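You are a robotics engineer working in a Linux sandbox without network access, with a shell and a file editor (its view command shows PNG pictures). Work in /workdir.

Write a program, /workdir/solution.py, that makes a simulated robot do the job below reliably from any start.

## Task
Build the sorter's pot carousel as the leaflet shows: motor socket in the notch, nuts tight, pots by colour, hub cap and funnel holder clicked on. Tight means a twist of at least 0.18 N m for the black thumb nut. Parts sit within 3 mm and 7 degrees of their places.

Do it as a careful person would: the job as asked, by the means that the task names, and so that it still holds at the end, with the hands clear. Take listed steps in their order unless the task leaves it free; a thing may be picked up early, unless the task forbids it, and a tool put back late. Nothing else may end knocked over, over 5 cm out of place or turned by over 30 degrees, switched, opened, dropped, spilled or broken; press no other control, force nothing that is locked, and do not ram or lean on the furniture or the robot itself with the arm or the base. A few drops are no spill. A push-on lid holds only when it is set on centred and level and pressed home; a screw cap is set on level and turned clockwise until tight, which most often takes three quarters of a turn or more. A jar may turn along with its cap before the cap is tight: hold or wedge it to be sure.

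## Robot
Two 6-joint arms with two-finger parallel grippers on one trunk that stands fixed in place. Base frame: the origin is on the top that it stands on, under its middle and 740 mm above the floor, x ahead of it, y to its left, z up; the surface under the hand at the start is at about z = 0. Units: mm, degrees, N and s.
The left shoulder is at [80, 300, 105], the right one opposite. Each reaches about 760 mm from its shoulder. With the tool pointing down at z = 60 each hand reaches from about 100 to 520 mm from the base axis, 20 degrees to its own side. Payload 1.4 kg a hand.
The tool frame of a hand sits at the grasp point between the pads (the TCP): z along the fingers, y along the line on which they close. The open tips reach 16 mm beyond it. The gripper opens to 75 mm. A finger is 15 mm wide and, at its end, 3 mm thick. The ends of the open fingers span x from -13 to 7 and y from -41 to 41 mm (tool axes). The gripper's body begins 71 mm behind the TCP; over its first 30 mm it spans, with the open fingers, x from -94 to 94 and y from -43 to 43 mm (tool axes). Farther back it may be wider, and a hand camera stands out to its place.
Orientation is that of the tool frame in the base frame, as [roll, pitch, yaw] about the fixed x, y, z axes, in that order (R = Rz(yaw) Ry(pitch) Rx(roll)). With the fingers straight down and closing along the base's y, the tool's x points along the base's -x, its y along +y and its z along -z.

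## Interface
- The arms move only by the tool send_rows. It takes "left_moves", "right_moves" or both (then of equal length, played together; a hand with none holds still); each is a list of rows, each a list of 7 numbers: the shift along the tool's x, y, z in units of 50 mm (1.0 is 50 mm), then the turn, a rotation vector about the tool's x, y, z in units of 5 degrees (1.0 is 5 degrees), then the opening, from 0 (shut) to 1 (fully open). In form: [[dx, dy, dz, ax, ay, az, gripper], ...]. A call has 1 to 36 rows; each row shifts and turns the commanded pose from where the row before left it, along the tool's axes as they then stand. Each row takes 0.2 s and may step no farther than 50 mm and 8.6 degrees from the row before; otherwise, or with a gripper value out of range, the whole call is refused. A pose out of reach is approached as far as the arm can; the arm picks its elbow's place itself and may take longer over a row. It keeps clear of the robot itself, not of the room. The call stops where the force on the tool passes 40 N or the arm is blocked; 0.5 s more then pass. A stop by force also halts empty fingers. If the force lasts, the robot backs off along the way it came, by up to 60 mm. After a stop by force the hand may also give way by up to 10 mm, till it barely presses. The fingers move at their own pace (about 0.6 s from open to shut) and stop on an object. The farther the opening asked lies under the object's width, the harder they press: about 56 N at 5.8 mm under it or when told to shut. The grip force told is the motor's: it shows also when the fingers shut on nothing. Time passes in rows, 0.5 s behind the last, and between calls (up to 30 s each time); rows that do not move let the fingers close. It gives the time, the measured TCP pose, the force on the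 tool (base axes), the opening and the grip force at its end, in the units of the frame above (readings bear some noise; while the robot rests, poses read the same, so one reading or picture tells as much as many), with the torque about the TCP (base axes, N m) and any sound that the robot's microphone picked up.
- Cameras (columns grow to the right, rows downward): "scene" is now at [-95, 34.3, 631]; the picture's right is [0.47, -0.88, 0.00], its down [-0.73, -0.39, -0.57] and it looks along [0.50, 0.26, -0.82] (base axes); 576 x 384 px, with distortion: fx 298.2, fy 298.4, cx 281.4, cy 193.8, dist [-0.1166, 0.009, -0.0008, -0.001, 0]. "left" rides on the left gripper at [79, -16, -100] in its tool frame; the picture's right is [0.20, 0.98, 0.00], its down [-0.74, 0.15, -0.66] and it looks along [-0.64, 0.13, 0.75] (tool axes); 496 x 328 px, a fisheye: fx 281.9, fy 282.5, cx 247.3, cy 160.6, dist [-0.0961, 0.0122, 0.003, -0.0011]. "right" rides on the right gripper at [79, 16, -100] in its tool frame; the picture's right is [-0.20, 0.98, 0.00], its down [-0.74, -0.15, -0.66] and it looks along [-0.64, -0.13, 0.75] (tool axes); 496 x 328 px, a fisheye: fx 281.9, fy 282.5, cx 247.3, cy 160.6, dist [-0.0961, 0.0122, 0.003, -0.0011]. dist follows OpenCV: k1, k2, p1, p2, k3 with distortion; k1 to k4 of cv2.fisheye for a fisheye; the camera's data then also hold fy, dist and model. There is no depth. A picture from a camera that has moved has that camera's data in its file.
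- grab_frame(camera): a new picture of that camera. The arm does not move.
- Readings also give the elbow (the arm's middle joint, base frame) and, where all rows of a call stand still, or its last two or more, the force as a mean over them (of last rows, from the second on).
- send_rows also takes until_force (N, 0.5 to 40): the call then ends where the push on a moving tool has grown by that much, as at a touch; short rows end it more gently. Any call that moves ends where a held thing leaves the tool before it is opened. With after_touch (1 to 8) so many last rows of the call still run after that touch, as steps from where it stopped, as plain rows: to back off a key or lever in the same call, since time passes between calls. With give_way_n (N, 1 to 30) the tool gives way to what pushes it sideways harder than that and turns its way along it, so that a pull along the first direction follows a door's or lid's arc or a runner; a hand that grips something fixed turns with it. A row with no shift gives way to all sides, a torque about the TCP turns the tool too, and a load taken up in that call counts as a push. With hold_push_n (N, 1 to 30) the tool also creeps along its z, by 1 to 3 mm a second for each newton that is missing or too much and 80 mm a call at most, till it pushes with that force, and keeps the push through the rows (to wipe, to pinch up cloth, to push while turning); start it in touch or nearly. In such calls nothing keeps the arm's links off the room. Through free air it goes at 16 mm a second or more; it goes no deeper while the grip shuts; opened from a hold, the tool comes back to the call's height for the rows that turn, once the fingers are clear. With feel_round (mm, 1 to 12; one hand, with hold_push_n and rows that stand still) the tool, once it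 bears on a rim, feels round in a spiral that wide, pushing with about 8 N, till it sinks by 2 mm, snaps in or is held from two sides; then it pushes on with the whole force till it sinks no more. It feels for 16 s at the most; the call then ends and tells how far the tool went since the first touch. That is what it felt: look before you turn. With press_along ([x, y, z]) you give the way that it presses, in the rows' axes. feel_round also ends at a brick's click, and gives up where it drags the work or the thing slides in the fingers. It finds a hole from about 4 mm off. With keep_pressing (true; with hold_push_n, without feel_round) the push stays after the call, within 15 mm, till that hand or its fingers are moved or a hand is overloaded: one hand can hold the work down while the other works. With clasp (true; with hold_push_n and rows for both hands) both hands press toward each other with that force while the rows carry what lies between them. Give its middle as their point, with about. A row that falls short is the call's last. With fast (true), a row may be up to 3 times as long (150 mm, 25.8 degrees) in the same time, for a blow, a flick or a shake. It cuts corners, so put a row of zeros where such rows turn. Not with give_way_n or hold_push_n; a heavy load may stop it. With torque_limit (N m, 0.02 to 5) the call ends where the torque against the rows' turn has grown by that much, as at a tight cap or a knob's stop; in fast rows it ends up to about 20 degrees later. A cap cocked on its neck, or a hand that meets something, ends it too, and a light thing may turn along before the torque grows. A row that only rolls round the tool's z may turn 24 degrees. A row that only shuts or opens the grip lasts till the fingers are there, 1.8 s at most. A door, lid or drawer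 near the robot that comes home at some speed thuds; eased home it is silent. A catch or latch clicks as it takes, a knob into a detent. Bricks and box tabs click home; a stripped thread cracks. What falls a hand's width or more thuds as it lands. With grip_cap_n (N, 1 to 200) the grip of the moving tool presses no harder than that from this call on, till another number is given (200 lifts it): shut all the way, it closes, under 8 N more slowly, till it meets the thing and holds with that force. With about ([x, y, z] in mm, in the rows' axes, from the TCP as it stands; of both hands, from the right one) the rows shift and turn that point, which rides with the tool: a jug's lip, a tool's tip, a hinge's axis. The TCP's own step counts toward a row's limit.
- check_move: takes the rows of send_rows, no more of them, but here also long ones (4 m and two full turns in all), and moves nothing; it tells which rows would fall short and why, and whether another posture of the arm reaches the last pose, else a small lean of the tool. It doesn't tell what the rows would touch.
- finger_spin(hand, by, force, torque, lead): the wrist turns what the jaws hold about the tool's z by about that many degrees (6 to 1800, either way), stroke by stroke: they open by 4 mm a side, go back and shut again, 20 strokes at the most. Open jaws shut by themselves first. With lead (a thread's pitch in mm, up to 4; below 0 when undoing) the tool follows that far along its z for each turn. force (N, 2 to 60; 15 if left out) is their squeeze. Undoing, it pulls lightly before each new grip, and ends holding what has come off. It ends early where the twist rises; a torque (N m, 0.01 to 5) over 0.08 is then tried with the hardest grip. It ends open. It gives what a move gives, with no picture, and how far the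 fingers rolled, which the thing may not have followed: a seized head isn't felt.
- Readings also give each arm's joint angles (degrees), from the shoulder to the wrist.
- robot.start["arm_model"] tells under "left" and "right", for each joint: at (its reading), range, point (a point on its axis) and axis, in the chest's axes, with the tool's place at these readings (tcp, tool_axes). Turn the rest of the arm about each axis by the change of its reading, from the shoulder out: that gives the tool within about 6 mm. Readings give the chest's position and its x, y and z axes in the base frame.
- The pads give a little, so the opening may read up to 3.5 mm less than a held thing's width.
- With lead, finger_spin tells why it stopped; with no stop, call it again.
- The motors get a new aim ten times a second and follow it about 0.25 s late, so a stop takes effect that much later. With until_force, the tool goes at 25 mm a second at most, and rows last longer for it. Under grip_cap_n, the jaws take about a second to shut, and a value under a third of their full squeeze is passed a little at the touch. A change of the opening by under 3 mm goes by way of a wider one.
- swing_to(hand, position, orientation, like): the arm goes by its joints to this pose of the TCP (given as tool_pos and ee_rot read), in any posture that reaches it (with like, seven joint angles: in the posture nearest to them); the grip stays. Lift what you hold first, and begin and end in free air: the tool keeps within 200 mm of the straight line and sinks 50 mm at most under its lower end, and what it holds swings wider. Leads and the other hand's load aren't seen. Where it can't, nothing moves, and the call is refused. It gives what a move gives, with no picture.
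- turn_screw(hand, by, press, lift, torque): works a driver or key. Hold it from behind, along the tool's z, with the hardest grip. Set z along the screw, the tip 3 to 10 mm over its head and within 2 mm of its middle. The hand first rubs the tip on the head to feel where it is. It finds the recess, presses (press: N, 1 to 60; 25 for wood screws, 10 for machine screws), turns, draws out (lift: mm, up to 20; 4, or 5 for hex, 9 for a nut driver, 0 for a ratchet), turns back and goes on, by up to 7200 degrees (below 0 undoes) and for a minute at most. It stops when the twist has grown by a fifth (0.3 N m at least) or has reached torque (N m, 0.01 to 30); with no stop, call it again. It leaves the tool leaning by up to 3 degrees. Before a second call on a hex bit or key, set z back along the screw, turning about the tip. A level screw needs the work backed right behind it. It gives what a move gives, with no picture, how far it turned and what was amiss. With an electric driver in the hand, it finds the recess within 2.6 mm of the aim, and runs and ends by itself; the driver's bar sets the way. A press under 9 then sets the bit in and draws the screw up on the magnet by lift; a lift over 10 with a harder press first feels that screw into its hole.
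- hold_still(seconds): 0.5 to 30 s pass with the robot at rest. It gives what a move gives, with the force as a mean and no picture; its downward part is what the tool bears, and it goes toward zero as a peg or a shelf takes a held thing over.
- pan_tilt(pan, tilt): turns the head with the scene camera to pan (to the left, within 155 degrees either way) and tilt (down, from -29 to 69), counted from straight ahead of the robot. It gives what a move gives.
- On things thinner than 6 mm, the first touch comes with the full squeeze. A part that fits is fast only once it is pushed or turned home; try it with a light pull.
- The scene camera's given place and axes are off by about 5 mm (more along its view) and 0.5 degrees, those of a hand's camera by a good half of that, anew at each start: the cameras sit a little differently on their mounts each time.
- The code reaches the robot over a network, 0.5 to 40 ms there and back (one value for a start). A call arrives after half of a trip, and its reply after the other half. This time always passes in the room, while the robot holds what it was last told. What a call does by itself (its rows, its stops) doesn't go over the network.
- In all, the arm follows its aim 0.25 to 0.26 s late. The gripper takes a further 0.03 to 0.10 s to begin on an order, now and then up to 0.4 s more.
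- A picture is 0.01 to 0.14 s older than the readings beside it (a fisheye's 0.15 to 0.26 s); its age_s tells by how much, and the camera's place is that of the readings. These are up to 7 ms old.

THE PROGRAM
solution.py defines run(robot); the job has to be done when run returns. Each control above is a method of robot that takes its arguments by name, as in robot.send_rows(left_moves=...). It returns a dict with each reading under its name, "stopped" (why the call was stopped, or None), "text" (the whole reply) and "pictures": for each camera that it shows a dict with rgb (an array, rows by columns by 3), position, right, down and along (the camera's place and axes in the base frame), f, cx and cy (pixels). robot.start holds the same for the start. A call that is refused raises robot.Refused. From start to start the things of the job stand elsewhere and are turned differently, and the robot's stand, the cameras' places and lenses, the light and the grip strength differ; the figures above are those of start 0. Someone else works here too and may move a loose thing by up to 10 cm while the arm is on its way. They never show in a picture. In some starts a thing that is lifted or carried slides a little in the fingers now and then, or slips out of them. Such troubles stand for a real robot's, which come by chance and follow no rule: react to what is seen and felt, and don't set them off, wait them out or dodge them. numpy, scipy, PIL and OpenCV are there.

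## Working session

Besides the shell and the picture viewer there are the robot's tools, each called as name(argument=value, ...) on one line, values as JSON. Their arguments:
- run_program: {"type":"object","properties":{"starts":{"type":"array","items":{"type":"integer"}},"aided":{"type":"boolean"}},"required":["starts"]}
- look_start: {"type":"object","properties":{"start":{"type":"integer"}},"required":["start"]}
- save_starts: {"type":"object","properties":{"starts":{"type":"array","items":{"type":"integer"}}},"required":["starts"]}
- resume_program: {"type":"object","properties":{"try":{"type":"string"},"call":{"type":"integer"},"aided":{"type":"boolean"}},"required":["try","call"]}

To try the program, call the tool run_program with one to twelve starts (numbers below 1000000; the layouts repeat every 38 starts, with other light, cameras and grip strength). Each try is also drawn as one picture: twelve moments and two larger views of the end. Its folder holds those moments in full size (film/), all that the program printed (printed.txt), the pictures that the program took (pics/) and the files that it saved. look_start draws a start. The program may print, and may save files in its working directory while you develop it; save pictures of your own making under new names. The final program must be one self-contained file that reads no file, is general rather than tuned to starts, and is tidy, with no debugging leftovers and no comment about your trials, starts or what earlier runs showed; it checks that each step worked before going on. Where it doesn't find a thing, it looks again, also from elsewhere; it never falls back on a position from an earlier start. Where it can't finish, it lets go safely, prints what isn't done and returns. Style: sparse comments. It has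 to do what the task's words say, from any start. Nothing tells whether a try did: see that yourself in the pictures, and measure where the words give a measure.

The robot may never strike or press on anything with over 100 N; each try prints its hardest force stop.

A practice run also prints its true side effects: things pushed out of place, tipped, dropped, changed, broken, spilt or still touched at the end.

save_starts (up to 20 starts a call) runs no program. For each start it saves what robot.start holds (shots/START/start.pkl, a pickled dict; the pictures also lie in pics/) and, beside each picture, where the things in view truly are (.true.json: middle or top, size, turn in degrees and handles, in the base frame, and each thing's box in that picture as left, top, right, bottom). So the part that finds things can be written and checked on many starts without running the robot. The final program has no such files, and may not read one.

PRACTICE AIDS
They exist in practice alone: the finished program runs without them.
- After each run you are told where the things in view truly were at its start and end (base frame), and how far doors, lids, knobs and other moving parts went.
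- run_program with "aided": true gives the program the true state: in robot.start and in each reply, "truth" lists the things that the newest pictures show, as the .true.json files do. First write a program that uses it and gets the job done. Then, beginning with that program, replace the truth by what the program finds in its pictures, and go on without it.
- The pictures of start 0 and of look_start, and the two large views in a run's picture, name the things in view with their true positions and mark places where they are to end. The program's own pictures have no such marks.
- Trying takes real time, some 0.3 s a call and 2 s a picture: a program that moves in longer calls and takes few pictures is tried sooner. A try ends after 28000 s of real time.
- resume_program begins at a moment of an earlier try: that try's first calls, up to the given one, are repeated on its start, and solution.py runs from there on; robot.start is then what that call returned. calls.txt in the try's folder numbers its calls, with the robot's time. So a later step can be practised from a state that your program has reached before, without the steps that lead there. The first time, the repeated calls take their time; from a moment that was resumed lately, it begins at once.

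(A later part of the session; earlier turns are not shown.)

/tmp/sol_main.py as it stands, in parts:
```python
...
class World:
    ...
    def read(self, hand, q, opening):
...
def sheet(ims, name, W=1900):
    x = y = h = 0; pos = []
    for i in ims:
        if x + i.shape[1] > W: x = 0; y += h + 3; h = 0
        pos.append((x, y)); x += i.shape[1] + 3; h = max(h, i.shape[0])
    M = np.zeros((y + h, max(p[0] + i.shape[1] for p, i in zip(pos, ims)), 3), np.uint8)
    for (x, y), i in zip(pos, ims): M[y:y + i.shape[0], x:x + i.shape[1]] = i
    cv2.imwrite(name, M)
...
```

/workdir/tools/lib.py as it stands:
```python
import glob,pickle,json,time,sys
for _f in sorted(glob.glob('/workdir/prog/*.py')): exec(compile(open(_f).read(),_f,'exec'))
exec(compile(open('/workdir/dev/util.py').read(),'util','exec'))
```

run_program(starts=[0,1,2,5,6,23,25,30,34,36,38,39], aided=true)

```text
start 0: the program ran to its end; ended at 5 s after 1 calls; force stops 0; side effects: club tee is still touched; picture: runs/027_start0/film.png
truly, at the start (base frame, mm): carousel base middle [245.0, 356.0, 94.0], turned 94.0 degrees; stepper motor middle [241.0, 148.0, 53.0], turned -57.0 degrees; motor plate middle [342.0, 102.0, 15.0], turned -90.0 degrees; turntable middle [388.0, 675.0, 15.0], turned -90.0 degrees; red sorting pot middle [251.0, 582.0, 22.0], turned -65.0 degrees; yellow sorting pot middle [402.0, 547.0, 22.0], turned 9.0 degrees; green sorting pot middle [248.0, 731.0, 22.0], turned -90.0 degrees; blue sorting pot middle [121.0, 500.0, 18.0], turned -23.0 degrees; feed funnel middle [438.0, -21.0, 31.0], turned -90.0 degrees; black thumb nut middle [100.0, 163.0, 7.0], turned 168.0 degrees; black thumb nut middle [258.0, -47.0, 11.0], turned 119.0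 degrees; hub cap middle [468.0, 442.0, 8.0], turned 155.0 degrees; funnel holder middle [435.0, 97.0, 14.0], turned -90.0 degrees; teal club t-shirt middle [355.0, -240.0, 37.0], its own corners (two of the hem, then the upper outer ends) [[416.0, -252.0, 6.0], [338.0, -264.0, 6.0], [341.0, -142.0, 5.0], [393.0, -317.0, 6.0]], the middle of its top edge [242.0, -190.0, 6.0], 19% lying open; shirt basket middle [340.0, -232.0, 40.0], turned 180.0 degrees; carousel leaflet middle [612.0, 340.0, 133.0], turned -88.0 degrees
truly, at the end (base frame, mm): carousel base middle [245.0, 356.0, 94.0], turned 94.0 degrees; stepper motor middle [241.0, 148.0, 53.0], turned -57.0 degrees; motor plate middle [342.0, 102.0, 15.0], turned -90.0 degrees; turntable middle [388.0, 675.0, 15.0], turned -90.0 degrees; red sorting pot middle [251.0, 582.0, 22.0], turned -65.0 degrees; yellow sorting pot middle [402.0, 547.0, 22.0], turned 9.0 degrees; green sorting pot middle [248.0, 731.0, 22.0], turned -90.0 degrees; blue sorting pot middle [121.0, 500.0, 18.0], turned -23.0 degrees; feed funnel middle [438.0, -21.0, 31.0], turned -90.0 degrees; black thumb nut middle [100.0, 163.0, 7.0], turned 168.0 degrees; black thumb nut middle [258.0, -47.0, 11.0], turned 119.0 degrees; hub cap middle [468.0, 442.0, 8.0], turned 155.0 degrees; funnel holder middle [435.0, 97.0, 14.0], turned -90.0 degrees; teal club t-shirt middle [363.0, -255.0, 51.0], its own corners (two of the hem, then the upper outer ends) [[420.0, -259.0, 6.0], [339.0, -264.0, 6.0], [341.0, -143.0, 5.0], [393.0, -319.0, 6.0]], the middle of its top edge [242.0, -191.0, 8.0], 17% lying open; shirt basket middle [340.0, -232.0, 40.0], turned 180.0 degrees; carousel leaflet middle [612.0, 340.0, 133.0], turned -88.0 degrees
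family 0
e), **({'fast': True} if fast else {}), **o)
                                                       ~~~~~~^^^^^^^^^^^^^^^^^^^^^^^^^^^^^^^^^^^^^^^^^^^^^^^^^^^^^^^^^^^^^^^^^^^^
  File "solution.py", line 2226, in rows
    r = s.r = s.R.send_rows(right_moves=rows[k:k + 36], **o)
              ~~~~~~~~~~~~~^^^^^^^^^^^^^^^^^^^^^^^^^^^^^^^^^
           ~~~~~~~~~~~~^^
Refused: the controller broke the call off; the robot may have moved

start 1: the program ran to its end; ended at 64 s after 36 calls; force stops 0; side effects: club tee is still touched; picture: runs/027_start1/film.png
truly, at the start (base frame, mm): carousel base middle [345.0, 348.0, 94.0], turned 79.0 degrees; stepper motor middle [160.0, 125.0, 49.0], turned 114.0 degrees; motor plate middle [342.0, 102.0, 15.0], turned -90.0 degrees; turntable middle [388.0, 675.0, 15.0], turned -90.0 degrees; red sorting pot middle [98.0, 489.0, 18.0], turned -164.0 degrees; yellow sorting pot middle [358.0, 533.0, 22.0], turned -90.0 degrees; green sorting pot middle [122.0, 650.0, 18.0], turned -41.0 degrees; blue sorting pot middle [280.0, 529.0, 22.0], turned -32.0 degrees; feed funnel middle [438.0, -21.0, 31.0], turned -90.0 degrees; black thumb nut middle [187.0, 19.0, 7.0], turned -146.0 degrees; black thumb nut middle [311.0, -43.0, 11.0], turned 42.0 degrees; hub cap middle [475.0, 450.0, 8.0], turned -128.0 degrees; funnel holder middle [435.0, 96.0, 14.0], turned -90.0 degrees; teal club t-shirt middle [346.0, -242.0, 38.0], its own corners (two of the hem, then the upper outer ends) [[412.0, -248.0, 6.0], [337.0, -265.0, 5.0], [315.0, -144.0, 5.0], [393.0, -316.0, 7.0]], the middle of its top edge [235.0, -196.0, 6.0], 18% lying open; shirt basket middle [340.0, -232.0, 40.0], turned 180.0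 degrees; carousel leaflet middle [606.0, 318.0, 133.0], turned -90.0 degrees
truly, at the end (base frame, mm): carousel base middle [345.0, 348.0, 94.0], turned 79.0 degrees; stepper motor middle [160.0, 125.0, 49.0], turned 114.0 degrees; motor plate middle [342.0, 102.0, 15.0], turned -90.0 degrees; turntable middle [388.0, 675.0, 15.0], turned -90.0 degrees; red sorting pot middle [98.0, 489.0, 18.0], turned -164.0 degrees; yellow sorting pot middle [358.0, 533.0, 22.0], turned -90.0 degrees; green sorting pot middle [122.0, 650.0, 18.0], turned -41.0 degrees; blue sorting pot middle [280.0, 529.0, 22.0], turned -32.0 degrees; feed funnel middle [438.0, -21.0, 31.0], turned -90.0 degrees; black thumb nut middle [187.0, 19.0, 7.0], turned -146.0 degrees; black thumb nut middle [311.0, -43.0, 11.0], turned 42.0 degrees; hub cap middle [475.0, 450.0, 8.0], turned -128.0 degrees; funnel holder middle [435.0, 96.0, 14.0], turned -90.0 degrees; teal club t-shirt middle [352.0, -246.0, 45.0], its own corners (two of the hem, then the upper outer ends) [[415.0, -253.0, 6.0], [336.0, -264.0, 6.0], [315.0, -143.0, 5.0], [393.0, -316.0, 7.0]], the middle of its top edge [235.0, -197.0, 6.0], 18% lying open; shirt basket middle [340.0, -232.0, 40.0], turned 180.0 degrees; carousel leaflet middle [606.0, 318.0, 133.0], turned -90.0 degrees
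family 1
lucky d=4 teal 0.53 c=[351, -245, 47] t=4/280
lucky d=3 teal 0.39 c=[352, -246, 45] t=7/516
lucky d=1 teal 0.38 c=[352, -246, 45] t=10/673
lucky d=3 teal 0.42 c=[351, -246, 45] t=14/858
lucky d=2 teal 0.31 c=[351, -246, 45] t=18/1062
lucky d=3 teal 0.34 c=[352, -246, 45] t=21/1221
lucky d=2 teal 0.35 c=[352, -245, 45] t=25/1415
lucky d=3 teal 0.33 c=[351, -246, 45] t=28/1598
lucky d=2 teal 0.30 c=[352, -246, 44] t=32/1735
lucky d=2 teal 0.34 c=[352, -246, 45] t=36/1891
lucky d=3 teal 0.29 c=[352, -245, 44] t=39/2022
lucky d=2 teal 0.39 c=[352, -245, 44] t=43/2052
lucky d=4 teal 0.38 c=[351, -246, 45] t=46/2088
lucky d=3 teal 0.30 c=[352, -246, 45] t=50/2121
lucky d=4 teal 0.20 c=[352, -245, 45] t=53/2157
lucky d=4 teal 0.30 c=[352, -245, 45] t=56/2187
lucky d=4 teal 0.29 c=[352, -245, 44] t=60/2224
lucky d=4 teal 0.29 c=[352, -246, 45] t=64/2249
STUCK

start 2: the program ran to its end; ended at 7 s after 5 calls; force stops 0; side effects: none; picture: runs/027_start2/film.png
truly, at the start (base frame, mm): carousel base middle [342.0, 385.0, 94.0], turned 178.0 degrees; stepper motor middle [134.0, 111.0, 49.0], turned -132.0 degrees; motor plate middle [342.0, 102.0, 15.0], turned -90.0 degrees; turntable middle [388.0, 675.0, 15.0], turned -90.0 degrees; red sorting pot middle [234.0, 621.0, 22.0], turned 69.0 degrees; yellow sorting pot middle [385.0, 519.0, 22.0], turned -49.0 degrees; green sorting pot middle [58.0, 570.0, 18.0], turned -149.0 degrees; blue sorting pot middle [134.0, 489.0, 18.0], turned -68.0 degrees; feed funnel middle [545.0, 10.0, 23.0], turned -118.0 degrees; black thumb nut middle [266.0, 88.0, 11.0], turned 23.0 degrees; black thumb nut middle [236.0, -48.0, 11.0], turned -80.0 degrees; hub cap middle [471.0, 504.0, 12.0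], turned 0.0 degrees; funnel holder middle [435.0, 59.0, 14.0], turned 82.0 degrees; teal club t-shirt middle [344.0, -241.0, 37.0], its own corners (two of the hem, then the upper outer ends) [[412.0, -247.0, 6.0], [336.0, -265.0, 6.0], [315.0, -144.0, 5.0], [392.0, -315.0, 7.0]], the middle of its top edge [238.0, -192.0, 6.0], 18% lying open; shirt basket middle [340.0, -232.0, 40.0], turned 180.0 degrees; grey pot tray middle [350.0, 633.0, 5.0], turned -90.0 degrees
truly, at the end (base frame, mm): carousel base middle [342.0, 385.0, 94.0], turned 178.0 degrees; stepper motor middle [134.0, 111.0, 49.0], turned -132.0 degrees; motor plate middle [342.0, 102.0, 15.0], turned -90.0 degrees; turntable middle [388.0, 675.0, 15.0], turned -90.0 degrees; red sorting pot middle [234.0, 621.0, 22.0], turned 69.0 degrees; yellow sorting pot middle [385.0, 519.0, 22.0], turned -49.0 degrees; green sorting pot middle [58.0, 570.0, 18.0], turned -149.0 degrees; blue sorting pot middle [134.0, 489.0, 18.0], turned -68.0 degrees; feed funnel middle [545.0, 10.0, 23.0], turned -118.0 degrees; black thumb nut middle [266.0, 88.0, 11.0], turned 23.0 degrees; black thumb nut middle [236.0, -48.0, 11.0], turned -80.0 degrees; hub cap middle [471.0, 504.0, 12.0], turned 0.0 degrees; funnel holder middle [435.0, 59.0, 14.0], turned 82.0 degrees; teal club t-shirt middle [380.0, -260.0, 42.0], its own corners (two of the hem, then the upper outer ends) [[438.0, -242.0, 5.0], [377.0, -281.0, 15.0], [368.0, -174.0, 5.0], [395.0, -318.0, 7.0]], the middle of its top edge [306.0, -169.0, 13.0], 17% lying open; shirt basket middle [340.0, -232.0, 40.0], turned 180.0 degrees; grey pot tray middle [350.0, 633.0, 5.0], turned -90.0 degrees
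family 2
yank d=9 teal 0.80 c=[378, -257, 82] t=1/55
yaw d=-31 teal 0.03 c=[380, -260, 42] t=7/545
FREE

start 5: the program ran to its end; ended at 9 s after 3 calls; force stops 0; side effects: club tee is still touched; picture: runs/027_start5/film.png
truly, at the start (base frame, mm): carousel base middle [284.0, 332.0, 94.0], turned -160.0 degrees; stepper motor middle [149.0, 124.0, 49.0], turned -7.0 degrees; motor plate middle [342.0, 102.0, 15.0], turned -90.0 degrees; turntable middle [388.0, 675.0, 15.0], turned -90.0 degrees; red sorting pot middle [186.0, 662.0, 18.0], turned -18.0 degrees; yellow sorting pot middle [380.0, 546.0, 22.0], turned -81.0 degrees; green sorting pot middle [76.0, 706.0, 18.0], turned 144.0 degrees; blue sorting pot middle [103.0, 467.0, 18.0], turned 36.0 degrees; feed funnel middle [398.0, -56.0, 27.0], turned -79.0 degrees; black thumb nut middle [226.0, 43.0, 11.0], turned -151.0 degrees; black thumb nut middle [325.0, -26.0, 11.0], turned -48.0 degrees; hub cap middle [467.0, 445.0, 8.0], turned 126.0 degrees; funnel holder middle [433.0, 39.0, 14.0], turned 149.0 degrees; teal club t-shirt middle [342.0, -242.0, 38.0], its own corners (two of the hem, then the upper outer ends) [[412.0, -247.0, 6.0], [336.0, -265.0, 5.0], [315.0, -144.0, 5.0], [392.0, -315.0, 7.0]], the middle of its top edge [238.0, -191.0, 6.0], 18% lying open; shirt basket middle [340.0, -232.0, 40.0], turned 180.0 degrees; carousel leaflet middle [615.0, 301.0, 133.0], turned -89.0 degrees
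truly, at the end (base frame, mm): carousel base middle [284.0, 332.0, 94.0], turned -160.0 degrees; stepper motor middle [149.0, 124.0, 49.0], turned -7.0 degrees; motor plate middle [342.0, 102.0, 15.0], turned -90.0 degrees; turntable middle [388.0, 675.0, 15.0], turned -90.0 degrees; red sorting pot middle [186.0, 662.0, 18.0], turned -18.0 degrees; yellow sorting pot middle [380.0, 546.0, 22.0], turned -81.0 degrees; green sorting pot middle [76.0, 706.0, 18.0], turned 144.0 degrees; blue sorting pot middle [103.0, 467.0, 18.0], turned 36.0 degrees; feed funnel middle [398.0, -56.0, 27.0], turned -79.0 degrees; black thumb nut middle [226.0, 43.0, 11.0], turned -151.0 degrees; black thumb nut middle [325.0, -26.0, 11.0], turned -48.0 degrees; hub cap middle [467.0, 445.0, 8.0], turned 126.0 degrees; funnel holder middle [433.0, 39.0, 14.0], turned 149.0 degrees; teal club t-shirt middle [343.0, -239.0, 34.0], its own corners (two of the hem, then the upper outer ends) [[414.0, -247.0, 6.0], [337.0, -259.0, 5.0], [311.0, -139.0, 5.0], [392.0, -316.0, 7.0]], the middle of its top edge [234.0, -194.0, 6.0], 19% lying open; shirt basket middle [340.0, -232.0, 40.0], turned 180.0 degrees; carousel leaflet middle [615.0, 301.0, 133.0], turned -89.0 degrees
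family 5
low d=11 teal 0.65 c=[347, -243, 48] t=4/339
e), **({'fast': True} if fast else {}), **o)
                                                       ~~~~~~^^^^^^^^^^^^^^^^^^^^^^^^^^^^^^^^^^^^^^^^^^^^^^^^^^^^^^^^^^^^^^^^^^^^
  File "solution.py", line 2226, in rows
    r = s.r = s.R.send_rows(right_moves=rows[k:k + 36], **o)
              ~~~~~~~~~~~~~^^^^^^^^^^^^^^^^^^^^^^^^^^^^^^^^^
           ~~~~~~~~~~~~^^
Refused: the controller broke the call off; the robot may have moved

start 6: the program ran to its end; ended at 5 s after 1 calls; force stops 0; side effects: club tee is still touched; picture: runs/027_start6/film.png
truly, at the start (base frame, mm): carousel base middle [233.0, 354.0, 94.0], turned 90.0 degrees; stepper motor middle [119.0, 165.0, 49.0], turned -115.0 degrees; motor plate middle [342.0, 102.0, 15.0], turned -90.0 degrees; turntable middle [388.0, 675.0, 15.0], turned -90.0 degrees; red sorting pot middle [49.0, 552.0, 18.0], turned 62.0 degrees; yellow sorting pot middle [357.0, 513.0, 22.0], turned -179.0 degrees; green sorting pot middle [184.0, 724.0, 18.0], turned 99.0 degrees; blue sorting pot middle [159.0, 562.0, 18.0], turned 178.0 degrees; feed funnel middle [373.0, -51.0, 27.0], turned -167.0 degrees; black thumb nut middle [249.0, 43.0, 11.0], turned -57.0 degrees; black thumb nut middle [188.0, 22.0, 7.0], turned -65.0 degrees; hub cap middle [476.0, 451.0, 8.0], turned 69.0 degrees; funnel holder middle [443.0, 58.0, 14.0], turned -162.0 degrees; teal club t-shirt middle [344.0, -241.0, 37.0], its own corners (two of the hem, then the upper outer ends) [[413.0, -249.0, 6.0], [336.0, -265.0, 6.0], [315.0, -144.0, 5.0], [392.0, -316.0, 7.0]], the middle of its top edge [238.0, -191.0, 6.0], 18% lying open; shirt basket middle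 [340.0, -232.0, 40.0], turned 180.0 degrees; carousel leaflet middle [610.0, 352.0, 133.0], turned -91.0 degrees
truly, at the end (base frame, mm): carousel base middle [233.0, 354.0, 94.0], turned 90.0 degrees; stepper motor middle [119.0, 165.0, 49.0], turned -115.0 degrees; motor plate middle [342.0, 102.0, 15.0], turned -90.0 degrees; turntable middle [388.0, 675.0, 15.0], turned -90.0 degrees; red sorting pot middle [49.0, 552.0, 18.0], turned 62.0 degrees; yellow sorting pot middle [357.0, 513.0, 22.0], turned -179.0 degrees; green sorting pot middle [184.0, 724.0, 18.0], turned 99.0 degrees; blue sorting pot middle [159.0, 562.0, 18.0], turned 178.0 degrees; feed funnel middle [373.0, -51.0, 27.0], turned -167.0 degrees; black thumb nut middle [249.0, 43.0, 11.0], turned -57.0 degrees; black thumb nut middle [188.0, 22.0, 7.0], turned -65.0 degrees; hub cap middle [476.0, 451.0, 8.0], turned 69.0 degrees; funnel holder middle [443.0, 58.0, 14.0], turned -162.0 degrees; teal club t-shirt middle [356.0, -249.0, 45.0], its own corners (two of the hem, then the upper outer ends) [[416.0, -255.0, 6.0], [337.0, -263.0, 6.0], [315.0, -144.0, 5.0], [392.0, -317.0, 7.0]], the middle of its top edge [237.0, -194.0, 6.0], 18% lying open; shirt basket middle [340.0, -232.0, 40.0], turned 180.0 degrees; carousel leaflet middle [610.0, 352.0, 133.0], turned -91.0 degrees
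family 6
e), **({'fast': True} if fast else {}), **o)
                                                       ~~~~~~^^^^^^^^^^^^^^^^^^^^^^^^^^^^^^^^^^^^^^^^^^^^^^^^^^^^^^^^^^^^^^^^^^^^
  File "solution.py", line 2226, in rows
    r = s.r = s.R.send_rows(right_moves=rows[k:k + 36], **o)
              ~~~~~~~~~~~~~^^^^^^^^^^^^^^^^^^^^^^^^^^^^^^^^^
           ~~~~~~~~~~~~^^
Refused: the controller broke the call off; the robot may have moved

start 23: the program ran to its end; ended at 64 s after 26 calls; force stops 0; side effects: club tee is still touched; picture: runs/027_start23/film.png
truly, at the start (base frame, mm): carousel base middle [285.0, 366.0, 94.0], turned -98.0 degrees; stepper motor middle [257.0, 180.0, 53.0], turned 59.0 degrees; motor plate middle [342.0, 102.0, 15.0], turned -90.0 degrees; turntable middle [388.0, 675.0, 15.0], turned -90.0 degrees; red sorting pot middle [242.0, 595.0, 22.0], turned -165.0 degrees; yellow sorting pot middle [358.0, 533.0, 22.0], turned -90.0 degrees; green sorting pot middle [147.0, 671.0, 18.0], turned -62.0 degrees; blue sorting pot middle [131.0, 481.0, 18.0], turned -49.0 degrees; feed funnel middle [438.0, -21.0, 31.0], turned -90.0 degrees; black thumb nut middle [255.0, 51.0, 11.0], turned 15.0 degrees; black thumb nut middle [226.0, -9.0, 11.0], turned -163.0 degrees; hub cap middle [465.0, 315.0, 8.0], turned -68.0 degrees; funnel holder middle [538.0, 47.0, 10.0], turned 175.0 degrees; teal club t-shirt middle [344.0, -242.0, 38.0], its own corners (two of the hem, then the upper outer ends) [[412.0, -248.0, 6.0], [336.0, -265.0, 6.0], [315.0, -144.0, 5.0], [392.0, -316.0, 7.0]], the middle of its top edge [238.0, -191.0, 6.0], 18% lying open; shirt basket middle [340.0, -232.0, 40.0], turned 180.0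 degrees; carousel leaflet middle [610.0, 350.0, 133.0], turned -90.0 degrees
truly, at the end (base frame, mm): carousel base middle [285.0, 366.0, 94.0], turned -98.0 degrees; stepper motor middle [257.0, 180.0, 53.0], turned 59.0 degrees; motor plate middle [342.0, 102.0, 15.0], turned -90.0 degrees; turntable middle [388.0, 675.0, 15.0], turned -90.0 degrees; red sorting pot middle [242.0, 595.0, 22.0], turned -165.0 degrees; yellow sorting pot middle [358.0, 533.0, 22.0], turned -90.0 degrees; green sorting pot middle [147.0, 671.0, 18.0], turned -62.0 degrees; blue sorting pot middle [131.0, 481.0, 18.0], turned -49.0 degrees; feed funnel middle [438.0, -21.0, 31.0], turned -90.0 degrees; black thumb nut middle [255.0, 51.0, 11.0], turned 15.0 degrees; black thumb nut middle [226.0, -9.0, 11.0], turned -163.0 degrees; hub cap middle [465.0, 315.0, 8.0], turned -68.0 degrees; funnel holder middle [538.0, 47.0, 10.0], turned 175.0 degrees; teal club t-shirt middle [375.0, -264.0, 46.0], its own corners (two of the hem, then the upper outer ends) [[426.0, -263.0, 5.0], [346.0, -289.0, 6.0], [349.0, -172.0, 5.0], [397.0, -329.0, 7.0]], the middle of its top edge [251.0, -199.0, 15.0], 17% lying open; shirt basket middle [340.0, -232.0, 40.0], turned 180.0 degrees; carousel leaflet middle [610.0, 350.0, 133.0], turned -90.0 degrees
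family 23
r-55 d=8 teal 0.70 c=[367, -255, 47] t=5/403
r-55 d=8 teal 0.70 c=[368, -257, 47] t=10/685
r-55 d=7 teal 0.70 c=[369, -257, 47] t=15/968
r-55 d=8 teal 0.71 c=[370, -258, 47] t=20/1217
r-55 d=7 teal 0.69 c=[370, -259, 47] t=24/1540
r-55 d=8 teal 0.70 c=[371, -260, 47] t=29/1785
r-55 d=8 teal 0.70 c=[372, -260, 47] t=34/2024
r-55 d=8 teal 0.70 c=[372, -261, 47] t=39/2246
r-55 d=10 teal 0.66 c=[373, -261, 46] t=44/2385
r-55 d=11 teal 0.69 c=[373, -262, 47] t=49/2433
r-55 d=10 teal 0.65 c=[375, -264, 47] t=54/2486
r-55 d=11 teal 0.68 c=[375, -264, 46] t=59/2533
r-55 d=11 teal 0.65 c=[375, -264, 46] t=64/2581
STUCK

start 25: the program ran to its end; ended at 62 s after 26 calls; force stops 0; side effects: club tee is still touched; picture: runs/027_start25/film.png
truly, at the start (base frame, mm): carousel base middle [277.0, 368.0, 94.0], turned -172.0 degrees; stepper motor middle [158.0, 216.0, 49.0], turned 128.0 degrees; motor plate middle [342.0, 102.0, 15.0], turned -90.0 degrees; turntable middle [388.0, 675.0, 15.0], turned -90.0 degrees; red sorting pot middle [52.0, 630.0, 18.0], turned 61.0 degrees; yellow sorting pot middle [324.0, 526.0, 22.0], turned 119.0 degrees; green sorting pot middle [234.0, 726.0, 22.0], turned 124.0 degrees; blue sorting pot middle [107.0, 497.0, 18.0], turned -85.0 degrees; feed funnel middle [438.0, -21.0, 31.0], turned -90.0 degrees; black thumb nut middle [177.0, 60.0, 7.0], turned 126.0 degrees; black thumb nut middle [246.0, -32.0, 11.0], turned 145.0 degrees; hub cap middle [431.0, 514.0, 12.0], turned 41.0 degrees; funnel holder middle [435.0, 96.0, 14.0], turned -90.0 degrees; teal club t-shirt middle [345.0, -241.0, 37.0], its own corners (two of the hem, then the upper outer ends) [[412.0, -247.0, 6.0],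 [336.0, -265.0, 6.0], [315.0, -144.0, 5.0], [392.0, -316.0, 7.0]], the middle of its top edge [238.0, -192.0, 6.0], 18% lying open; shirt basket middle [340.0, -232.0, 40.0], turned 180.0 degrees; grey pot tray middle [350.0, 633.0, 5.0], turned -90.0 degrees
truly, at the end (base frame, mm): carousel base middle [277.0, 368.0, 94.0], turned -172.0 degrees; stepper motor middle [158.0, 216.0, 49.0], turned 128.0 degrees; motor plate middle [342.0, 102.0, 15.0], turned -90.0 degrees; turntable middle [388.0, 675.0, 15.0], turned -90.0 degrees; red sorting pot middle [52.0, 630.0, 18.0], turned 61.0 degrees; yellow sorting pot middle [324.0, 526.0, 22.0], turned 119.0 degrees; green sorting pot middle [234.0, 726.0, 22.0], turned 124.0 degrees; blue sorting pot middle [107.0, 497.0, 18.0], turned -85.0 degrees; feed funnel middle [438.0, -21.0, 31.0], turned -90.0 degrees; black thumb nut middle [177.0, 60.0, 7.0], turned 126.0 degrees; black thumb nut middle [246.0, -32.0, 11.0], turned 145.0 degrees; hub cap middle [431.0, 514.0, 12.0], turned 41.0 degrees; funnel holder middle [435.0, 96.0, 14.0], turned -90.0 degrees; teal club t-shirt middle [362.0, -249.0, 41.0], its own corners (two of the hem, then the upper outer ends) [[419.0, -261.0, 6.0], [340.0, -257.0, 6.0], [317.0, -144.0, 5.0], [392.0, -317.0, 7.0]], the middle of its top edge [237.0, -195.0, 6.0], 18% lying open; shirt basket middle [340.0, -232.0, 40.0], turned 180.0 degrees; grey pot tray middle [350.0, 633.0, 5.0], turned -90.0 degrees
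family 25
lean d=2 teal 0.85 c=[360, -249, 45] t=6/377
lean d=3 teal 0.87 c=[361, -249, 45] t=11/620
lean d=-5 teal 0.35 c=[362, -248, 41] t=15/860
lean d=-5 teal 0.36 c=[362, -249, 41] t=20/1102
lean d=-5 teal 0.37 c=[362, -249, 41] t=24/1290
lean d=-5 teal 0.39 c=[362, -249, 41] t=29/1494
lean d=-5 teal 0.32 c=[362, -249, 41] t=34/1675
lean d=-5 teal 0.31 c=[362, -249, 41] t=38/1857
lean d=-5 teal 0.34 c=[362, -249, 41] t=43/1975
lean d=-4 teal 0.34 c=[362, -249, 41] t=48/2013
lean d=-4 teal 0.31 c=[362, -249, 41] t=53/2051
lean d=-4 teal 0.31 c=[362, -249, 41] t=58/2099
lean d=-4 teal 0.29 c=[362, -249, 41] t=62/2140
STUCK

start 30: the program ran to its end; ended at 64 s after 52 calls; force stops 0; side effects: club tee is still touched; picture: runs/027_start30/film.png
truly, at the start (base frame, mm): carousel base middle [279.0, 326.0, 94.0], turned 167.0 degrees; stepper motor middle [115.0, 146.0, 49.0], turned -60.0 degrees; motor plate middle [342.0, 102.0, 15.0], turned -90.0 degrees; turntable middle [388.0, 675.0, 15.0], turned -90.0 degrees; red sorting pot middle [104.0, 637.0, 18.0], turned 69.0 degrees; yellow sorting pot middle [358.0, 533.0, 22.0], turned -90.0 degrees; green sorting pot middle [235.0, 748.0, 22.0], turned 60.0 degrees; blue sorting pot middle [123.0, 486.0, 18.0], turned -151.0 degrees; feed funnel middle [571.0, -19.0, 23.0], turned 101.0 degrees; black thumb nut middle [320.0, 9.0, 11.0], turned -162.0 degrees; black thumb nut middle [299.0, -61.0, 11.0], turned 167.0 degrees; hub cap middle [427.0, 549.0, 12.0], turned -85.0 degrees; funnel holder middle [435.0, 97.0, 14.0], turned -90.0 degrees; teal club t-shirt middle [343.0, -241.0, 37.0], its own corners (two of the hem, then the upper outer ends) [[412.0, -247.0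, 6.0], [336.0, -265.0, 6.0], [315.0, -144.0, 5.0], [392.0, -315.0, 7.0]], the middle of its top edge [238.0, -191.0, 6.0], 18% lying open; shirt basket middle [340.0, -232.0, 40.0], turned 180.0 degrees; carousel leaflet middle [610.0, 330.0, 133.0], turned -91.0 degrees
truly, at the end (base frame, mm): carousel base middle [279.0, 326.0, 94.0], turned 167.0 degrees; stepper motor middle [115.0, 146.0, 49.0], turned -60.0 degrees; motor plate middle [342.0, 102.0, 15.0], turned -90.0 degrees; turntable middle [388.0, 675.0, 15.0], turned -90.0 degrees; red sorting pot middle [104.0, 637.0, 18.0], turned 69.0 degrees; yellow sorting pot middle [358.0, 533.0, 22.0], turned -90.0 degrees; green sorting pot middle [235.0, 748.0, 22.0], turned 60.0 degrees; blue sorting pot middle [123.0, 486.0, 18.0], turned -151.0 degrees; feed funnel middle [571.0, -19.0, 23.0], turned 101.0 degrees; black thumb nut middle [320.0, 9.0, 11.0], turned -162.0 degrees; black thumb nut middle [299.0, -61.0, 11.0], turned 167.0 degrees; hub cap middle [427.0, 549.0, 12.0], turned -85.0 degrees; funnel holder middle [435.0, 97.0, 14.0], turned -90.0 degrees; teal club t-shirt middle [400.0, -215.0, 44.0], its own corners (two of the hem, then the upper outer ends) [[509.0, -152.0, 6.0], [428.0, -191.0, 6.0], [317.0, -113.0, 13.0], [478.0, -253.0, 11.0]], the middle of its top edge [257.0, -198.0, 5.0], 19% lying open; shirt basket middle [342.0, -238.0, 40.0], turned 179.0 degrees; carousel leaflet middle [610.0, 330.0, 133.0], turned -91.0 degrees
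family 30
drag d=7 teal 0.90 c=[350, -244, 47] t=5/418
drag d=7 teal 0.90 c=[360, -251, 47] t=10/929
drag d=7 teal 0.92 c=[365, -250, 47] t=15/1330
drag d=7 teal 0.91 c=[369, -237, 48] t=20/1682
drag d=11 teal 0.90 c=[369, -238, 45] t=24/2068
drag d=12 teal 0.92 c=[371, -235, 45] t=29/2406
drag d=14 teal 0.92 c=[376, -234, 46] t=34/2717
drag d=14 teal 0.94 c=[383, -219, 47] t=39/2953
drag d=14 teal 0.97 c=[386, -219, 46] t=44/3028
drag d=15 teal 0.97 c=[392, -217, 46] t=49/3100
drag d=16 teal 0.97 c=[397, -217, 46] t=54/3163
drag d=14 teal 0.92 c=[399, -215, 46] t=59/3219
drag d=13 teal 0.92 c=[400, -215, 44] t=64/3364
STUCK

start 34: the program ran to its end; ended at 65 s after 30 calls; force stops 0; side effects: club tee is still touched; picture: runs/027_start34/film.png
truly, at the start (base frame, mm): carousel base middle [337.0, 360.0, 94.0], turned 163.0 degrees; stepper motor middle [239.0, 154.0, 53.0], turned 167.0 degrees; motor plate middle [342.0, 102.0, 15.0], turned -90.0 degrees; turntable middle [388.0, 675.0, 15.0], turned -90.0 degrees; red sorting pot middle [186.0, 589.0, 18.0], turned 2.0 degrees; yellow sorting pot middle [324.0, 514.0, 22.0], turned 106.0 degrees; green sorting pot middle [253.0, 746.0, 22.0], turned 158.0 degrees; blue sorting pot middle [121.0, 495.0, 18.0], turned 139.0 degrees; feed funnel middle [377.0, -9.0, 27.0], turned -83.0 degrees; black thumb nut middle [145.0, 113.0, 7.0], turned -53.0 degrees; black thumb nut middle [181.0, -31.0, 7.0], turned -158.0 degrees; hub cap middle [421.0, 518.0, 12.0], turned -141.0 degrees; funnel holder middle [435.0, 97.0, 14.0], turned -90.0 degrees; teal club t-shirt middle [346.0, -243.0, 37.0], its own corners (two of the hem, then the upper outer ends) [[412.0, -248.0,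 6.0], [336.0, -265.0, 5.0], [315.0, -143.0, 5.0], [392.0, -316.0, 7.0]], the middle of its top edge [238.0, -192.0, 6.0], 18% lying open; shirt basket middle [340.0, -232.0, 40.0], turned 180.0 degrees; carousel leaflet middle [608.0, 370.0, 133.0], turned -89.0 degrees
truly, at the end (base frame, mm): carousel base middle [337.0, 360.0, 94.0], turned 163.0 degrees; stepper motor middle [239.0, 154.0, 53.0], turned 167.0 degrees; motor plate middle [342.0, 102.0, 15.0], turned -90.0 degrees; turntable middle [388.0, 675.0, 15.0], turned -90.0 degrees; red sorting pot middle [186.0, 589.0, 18.0], turned 2.0 degrees; yellow sorting pot middle [324.0, 514.0, 22.0], turned 106.0 degrees; green sorting pot middle [253.0, 746.0, 22.0], turned 158.0 degrees; blue sorting pot middle [121.0, 495.0, 18.0], turned 139.0 degrees; feed funnel middle [377.0, -9.0, 27.0], turned -83.0 degrees; black thumb nut middle [145.0, 113.0, 7.0], turned -53.0 degrees; black thumb nut middle [181.0, -31.0, 7.0], turned -158.0 degrees; hub cap middle [421.0, 518.0, 12.0], turned -141.0 degrees; funnel holder middle [435.0, 97.0, 14.0], turned -90.0 degrees; teal club t-shirt middle [405.0, -266.0, 44.0], its own corners (two of the hem, then the upper outer ends) [[472.0, -217.0, 6.0], [419.0, -281.0, 8.0], [364.0, -195.0, 5.0], [462.0, -318.0, 7.0]], the middle of its top edge [294.0, -229.0, 15.0], 16% lying open; shirt basket middle [340.0, -232.0, 40.0], turned 180.0 degrees; carousel leaflet middle [608.0, 370.0, 133.0], turned -89.0 degrees
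family 34
wind d=7 teal 0.72 c=[365, -250, 48] t=4/388
wind d=8 teal 0.74 c=[395, -266, 47] t=9/832
wind d=8 teal 0.73 c=[396, -268, 47] t=13/1293
wind d=7 teal 0.76 c=[398, -266, 46] t=18/1632
wind d=9 teal 0.75 c=[399, -267, 46] t=22/1955
wind d=8 teal 0.75 c=[409, -264, 47] t=26/2250
wind d=8 teal 0.75 c=[407, -264, 47] t=31/2552
wind d=10 teal 0.77 c=[407, -265, 48] t=35/2762
wind d=7 teal 0.73 c=[407, -265, 46] t=39/2934
wind d=4 teal 0.75 c=[405, -266, 45] t=44/2976
wind d=4 teal 0.73 c=[406, -265, 45] t=48/3013
wind d=5 teal 0.76 c=[404, -267, 45] t=52/3059
wind d=4 teal 0.71 c=[405, -266, 45] t=56/3100
wind d=6 teal 0.75 c=[403, -267, 45] t=60/3141
wind d=4 teal 0.73 c=[405, -266, 44] t=65/3171
STUCK

start 36: the program ran to its end; ended at 6 s after 1 calls; force stops 0; side effects: club tee is still touched; picture: runs/027_start36/film.png
truly, at the start (base frame, mm): carousel base middle [242.0, 403.0, 94.0], turned -179.0 degrees; stepper motor middle [268.0, 171.0, 53.0], turned 4.0 degrees; motor plate middle [342.0, 102.0, 15.0], turned -90.0 degrees; turntable middle [394.0, 679.0, 15.0], turned -91.0 degrees; red sorting pot middle [100.0, 580.0, 18.0], turned -158.0 degrees; yellow sorting pot middle [362.0, 537.0, 22.0], turned -91.0 degrees; green sorting pot middle [76.0, 690.0, 18.0], turned -160.0 degrees; blue sorting pot middle [249.0, 533.0, 22.0], turned -39.0 degrees; feed funnel middle [547.0, -3.0, 23.0], turned 26.0 degrees; black thumb nut middle [274.0, 19.0, 11.0], turned -17.0 degrees; black thumb nut middle [243.0, -65.0, 12.0], turned -58.0 degrees; hub cap middle [463.0, 525.0, 12.0], turned -133.0 degrees; funnel holder middle [435.0, 96.0, 14.0], turned -90.0 degrees; teal club t-shirt middle [345.0, -241.0,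 37.0], its own corners (two of the hem, then the upper outer ends) [[412.0, -248.0, 6.0], [336.0, -265.0, 6.0], [315.0, -143.0, 5.0], [392.0, -316.0, 7.0]], the middle of its top edge [238.0, -192.0, 6.0], 18% lying open; shirt basket middle [340.0, -232.0, 40.0], turned 180.0 degrees; grey pot tray middle [356.0, 638.0, 5.0], turned -91.0 degrees
truly, at the end (base frame, mm): carousel base middle [242.0, 403.0, 94.0], turned -179.0 degrees; stepper motor middle [268.0, 171.0, 53.0], turned 4.0 degrees; motor plate middle [342.0, 102.0, 15.0], turned -90.0 degrees; turntable middle [394.0, 679.0, 15.0], turned -91.0 degrees; red sorting pot middle [100.0, 580.0, 18.0], turned -158.0 degrees; yellow sorting pot middle [362.0, 537.0, 22.0], turned -91.0 degrees; green sorting pot middle [76.0, 690.0, 18.0], turned -160.0 degrees; blue sorting pot middle [249.0, 533.0, 22.0], turned -39.0 degrees; feed funnel middle [547.0, -3.0, 23.0], turned 26.0 degrees; black thumb nut middle [274.0, 19.0, 11.0], turned -17.0 degrees; black thumb nut middle [243.0, -65.0, 12.0], turned -58.0 degrees; hub cap middle [463.0, 525.0, 12.0], turned -133.0 degrees; funnel holder middle [435.0, 96.0, 14.0], turned -90.0 degrees; teal club t-shirt middle [356.0, -250.0, 47.0], its own corners (two of the hem, then the upper outer ends) [[416.0, -255.0, 6.0], [340.0, -263.0, 5.0], [318.0, -144.0, 5.0], [392.0, -317.0, 7.0]], the middle of its top edge [237.0, -196.0, 6.0], 17% lying open; shirt basket middle [340.0, -232.0, 40.0], turned 180.0 degrees; grey pot tray middle [356.0, 638.0, 5.0], turned -91.0 degrees
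family 36
e), **({'fast': True} if fast else {}), **o)
                                                       ~~~~~~^^^^^^^^^^^^^^^^^^^^^^^^^^^^^^^^^^^^^^^^^^^^^^^^^^^^^^^^^^^^^^^^^^^^
  File "solution.py", line 2226, in rows
    r = s.r = s.R.send_rows(right_moves=rows[k:k + 36], **o)
              ~~~~~~~~~~~~~^^^^^^^^^^^^^^^^^^^^^^^^^^^^^^^^^
           ~~~~~~~~~~~~^^
Refused: the controller broke the call off; the robot may have moved

start 38: the program ran to its end; ended at 63 s after 28 calls; force stops 0; side effects: club tee is still touched; picture: runs/027_start38/film.png
truly, at the start (base frame, mm): carousel base middle [245.0, 356.0, 94.0], turned 94.0 degrees; stepper motor middle [241.0, 148.0, 53.0], turned -57.0 degrees; motor plate middle [342.0, 102.0, 15.0], turned -90.0 degrees; turntable middle [388.0, 675.0, 15.0], turned -90.0 degrees; red sorting pot middle [251.0, 582.0, 22.0], turned -65.0 degrees; yellow sorting pot middle [402.0, 547.0, 22.0], turned 9.0 degrees; green sorting pot middle [248.0, 731.0, 22.0], turned -90.0 degrees; blue sorting pot middle [121.0, 500.0, 18.0], turned -23.0 degrees; feed funnel middle [438.0, -21.0, 31.0], turned -90.0 degrees; black thumb nut middle [100.0, 163.0, 7.0], turned 168.0 degrees; black thumb nut middle [258.0, -47.0, 11.0], turned 119.0 degrees; hub cap middle [468.0, 442.0, 8.0], turned 155.0 degrees; funnel holder middle [435.0, 97.0, 14.0], turned -90.0 degrees; teal club t-shirt middle [345.0, -241.0, 37.0], its own corners (two of the hem, then the upper outer ends) [[412.0, -248.0, 6.0], [336.0, -265.0, 6.0], [315.0, -144.0, 5.0], [392.0, -316.0, 7.0]], the middle of its top edge [238.0, -192.0, 6.0], 18% lying open; shirt basket middle [340.0, -232.0, 40.0], turned 180.0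 degrees; carousel leaflet middle [612.0, 340.0, 133.0], turned -88.0 degrees
truly, at the end (base frame, mm): carousel base middle [245.0, 356.0, 94.0], turned 94.0 degrees; stepper motor middle [241.0, 148.0, 53.0], turned -57.0 degrees; motor plate middle [342.0, 102.0, 15.0], turned -90.0 degrees; turntable middle [388.0, 675.0, 15.0], turned -90.0 degrees; red sorting pot middle [251.0, 582.0, 22.0], turned -65.0 degrees; yellow sorting pot middle [402.0, 547.0, 22.0], turned 9.0 degrees; green sorting pot middle [248.0, 731.0, 22.0], turned -90.0 degrees; blue sorting pot middle [121.0, 500.0, 18.0], turned -23.0 degrees; feed funnel middle [438.0, -21.0, 31.0], turned -90.0 degrees; black thumb nut middle [100.0, 163.0, 7.0], turned 168.0 degrees; black thumb nut middle [258.0, -47.0, 11.0], turned 119.0 degrees; hub cap middle [468.0, 442.0, 8.0], turned 155.0 degrees; funnel holder middle [435.0, 97.0, 14.0], turned -90.0 degrees; teal club t-shirt middle [362.0, -253.0, 47.0], its own corners (two of the hem, then the upper outer ends) [[425.0, -277.0, 6.0], [343.0, -262.0, 6.0], [318.0, -146.0, 5.0], [389.0, -332.0, 7.0]], the middle of its top edge [235.0, -203.0, 6.0], 19% lying open; shirt basket middle [340.0, -232.0, 40.0], turned 180.0 degrees; carousel leaflet middle [612.0, 340.0, 133.0], turned -88.0 degrees
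family 38
slack d=9 teal 0.98 c=[353, -250, 47] t=4/266
slack d=9 teal 0.98 c=[354, -252, 47] t=8/555
slack d=9 teal 0.99 c=[355, -253, 47] t=13/863
slack d=10 teal 0.99 c=[356, -253, 47] t=17/1142
slack d=9 teal 0.98 c=[356, -254, 47] t=22/1418
slack d=9 teal 0.98 c=[356, -254, 47] t=26/1629
slack d=10 teal 1.00 c=[356, -254, 46] t=31/1938
slack d=9 teal 0.99 c=[356, -254, 47] t=35/2181
slack d=9 teal 0.99 c=[357, -254, 48] t=40/2421
slack d=10 teal 1.00 c=[357, -255, 47] t=44/2623
slack d=10 teal 0.93 c=[359, -254, 48] t=48/2831
slack d=9 teal 0.90 c=[361, -253, 50] t=54/2889
slack d=7 teal 0.91 c=[361, -253, 49] t=58/2928
slack d=7 teal 0.90 c=[362, -253, 47] t=63/2979
STUCK

start 39: the program ran to its end; ended at 64 s after 30 calls; force stops 0; side effects: club tee is still touched; picture: runs/027_start39/film.png
truly, at the start (base frame, mm): carousel base middle [345.0, 348.0, 94.0], turned 79.0 degrees; stepper motor middle [160.0, 125.0, 49.0], turned 114.0 degrees; motor plate middle [342.0, 102.0, 15.0], turned -90.0 degrees; turntable middle [388.0, 675.0, 15.0], turned -90.0 degrees; red sorting pot middle [98.0, 489.0, 18.0], turned -164.0 degrees; yellow sorting pot middle [358.0, 533.0, 22.0], turned -90.0 degrees; green sorting pot middle [122.0, 650.0, 18.0], turned -41.0 degrees; blue sorting pot middle [280.0, 529.0, 22.0], turned -32.0 degrees; feed funnel middle [438.0, -21.0, 31.0], turned -90.0 degrees; black thumb nut middle [187.0, 19.0, 7.0], turned -146.0 degrees; black thumb nut middle [311.0, -43.0, 11.0], turned 42.0 degrees; hub cap middle [475.0, 450.0, 8.0], turned -128.0 degrees; funnel holder middle [435.0, 96.0, 14.0], turned -90.0 degrees; teal club t-shirt middle [345.0, -242.0, 37.0], its own corners (two of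 the hem, then the upper outer ends) [[412.0, -249.0, 6.0], [336.0, -265.0, 6.0], [315.0, -144.0, 5.0], [392.0, -316.0, 7.0]], the middle of its top edge [238.0, -192.0, 6.0], 18% lying open; shirt basket middle [340.0, -232.0, 40.0], turned 180.0 degrees; carousel leaflet middle [606.0, 318.0, 133.0], turned -90.0 degrees
truly, at the end (base frame, mm): carousel base middle [345.0, 348.0, 94.0], turned 79.0 degrees; stepper motor middle [160.0, 125.0, 49.0], turned 114.0 degrees; motor plate middle [342.0, 102.0, 15.0], turned -90.0 degrees; turntable middle [388.0, 675.0, 15.0], turned -90.0 degrees; red sorting pot middle [98.0, 489.0, 18.0], turned -164.0 degrees; yellow sorting pot middle [358.0, 533.0, 22.0], turned -90.0 degrees; green sorting pot middle [122.0, 650.0, 18.0], turned -41.0 degrees; blue sorting pot middle [280.0, 529.0, 22.0], turned -32.0 degrees; feed funnel middle [438.0, -21.0, 31.0], turned -90.0 degrees; black thumb nut middle [187.0, 19.0, 7.0], turned -146.0 degrees; black thumb nut middle [311.0, -43.0, 11.0], turned 42.0 degrees; hub cap middle [475.0, 450.0, 8.0], turned -128.0 degrees; funnel holder middle [435.0, 96.0, 14.0], turned -90.0 degrees; teal club t-shirt middle [377.0, -272.0, 109.0], its own corners (two of the hem, then the upper outer ends) [[418.0, -213.0, 11.0], [389.0, -287.0, 63.0], [326.0, -231.0, 7.0], [435.0, -316.0, 8.0]], the middle of its top edge [289.0, -249.0, 21.0], 13% lying open; carousel leaflet middle [606.0, 318.0, 133.0], turned -90.0 degrees; white motor tray middle [350.0, 67.0, 20.0], turned -90.0 degrees
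family 39
hang d=15 teal 0.83 c=[374, -274, 108] t=5/265
hang d=14 teal 0.82 c=[375, -275, 108] t=8/486
hang d=14 teal 0.81 c=[375, -274, 108] t=13/640
hang d=15 teal 0.82 c=[375, -274, 108] t=17/839
hang d=15 teal 0.81 c=[375, -274, 108] t=20/1031
hang d=15 teal 0.80 c=[375, -273, 108] t=24/1188
hang d=15 teal 0.81 c=[376, -272, 108] t=28/1377
hang d=14 teal 0.81 c=[376, -272, 109] t=32/1571
hang d=14 teal 0.82 c=[376, -272, 109] t=37/1751
hang d=15 teal 0.80 c=[377, -272, 109] t=42/1931
hang d=15 teal 0.80 c=[377, -272, 109] t=47/1975
hang d=14 teal 0.81 c=[377, -274, 109] t=52/2014
hang d=15 teal 0.80 c=[377, -273, 109] t=56/2055
hang d=15 teal 0.81 c=[377, -272, 109] t=60/2095
hang d=15 teal 0.81 c=[377, -273, 109] t=64/2132
STUCK
```

```bash
cd /workdir
python3 - <<'E'
exec(open('/workdir/tools/lib.py').read())
ims=[]
for s,ks in ((2,(1,2)),(25,(1,2,3,13)),(1,(1,3,15)),(34,(1,10,15)),(23,(1,13)),(39,(1,)),(30,(13,))):
    ims+=[cv2.imread(f'runs/027_start{s}/c{k:02d}.png') for k in ks]
sheet(ims,'view/a.png',1650)
E
```

```text
(no output)
```

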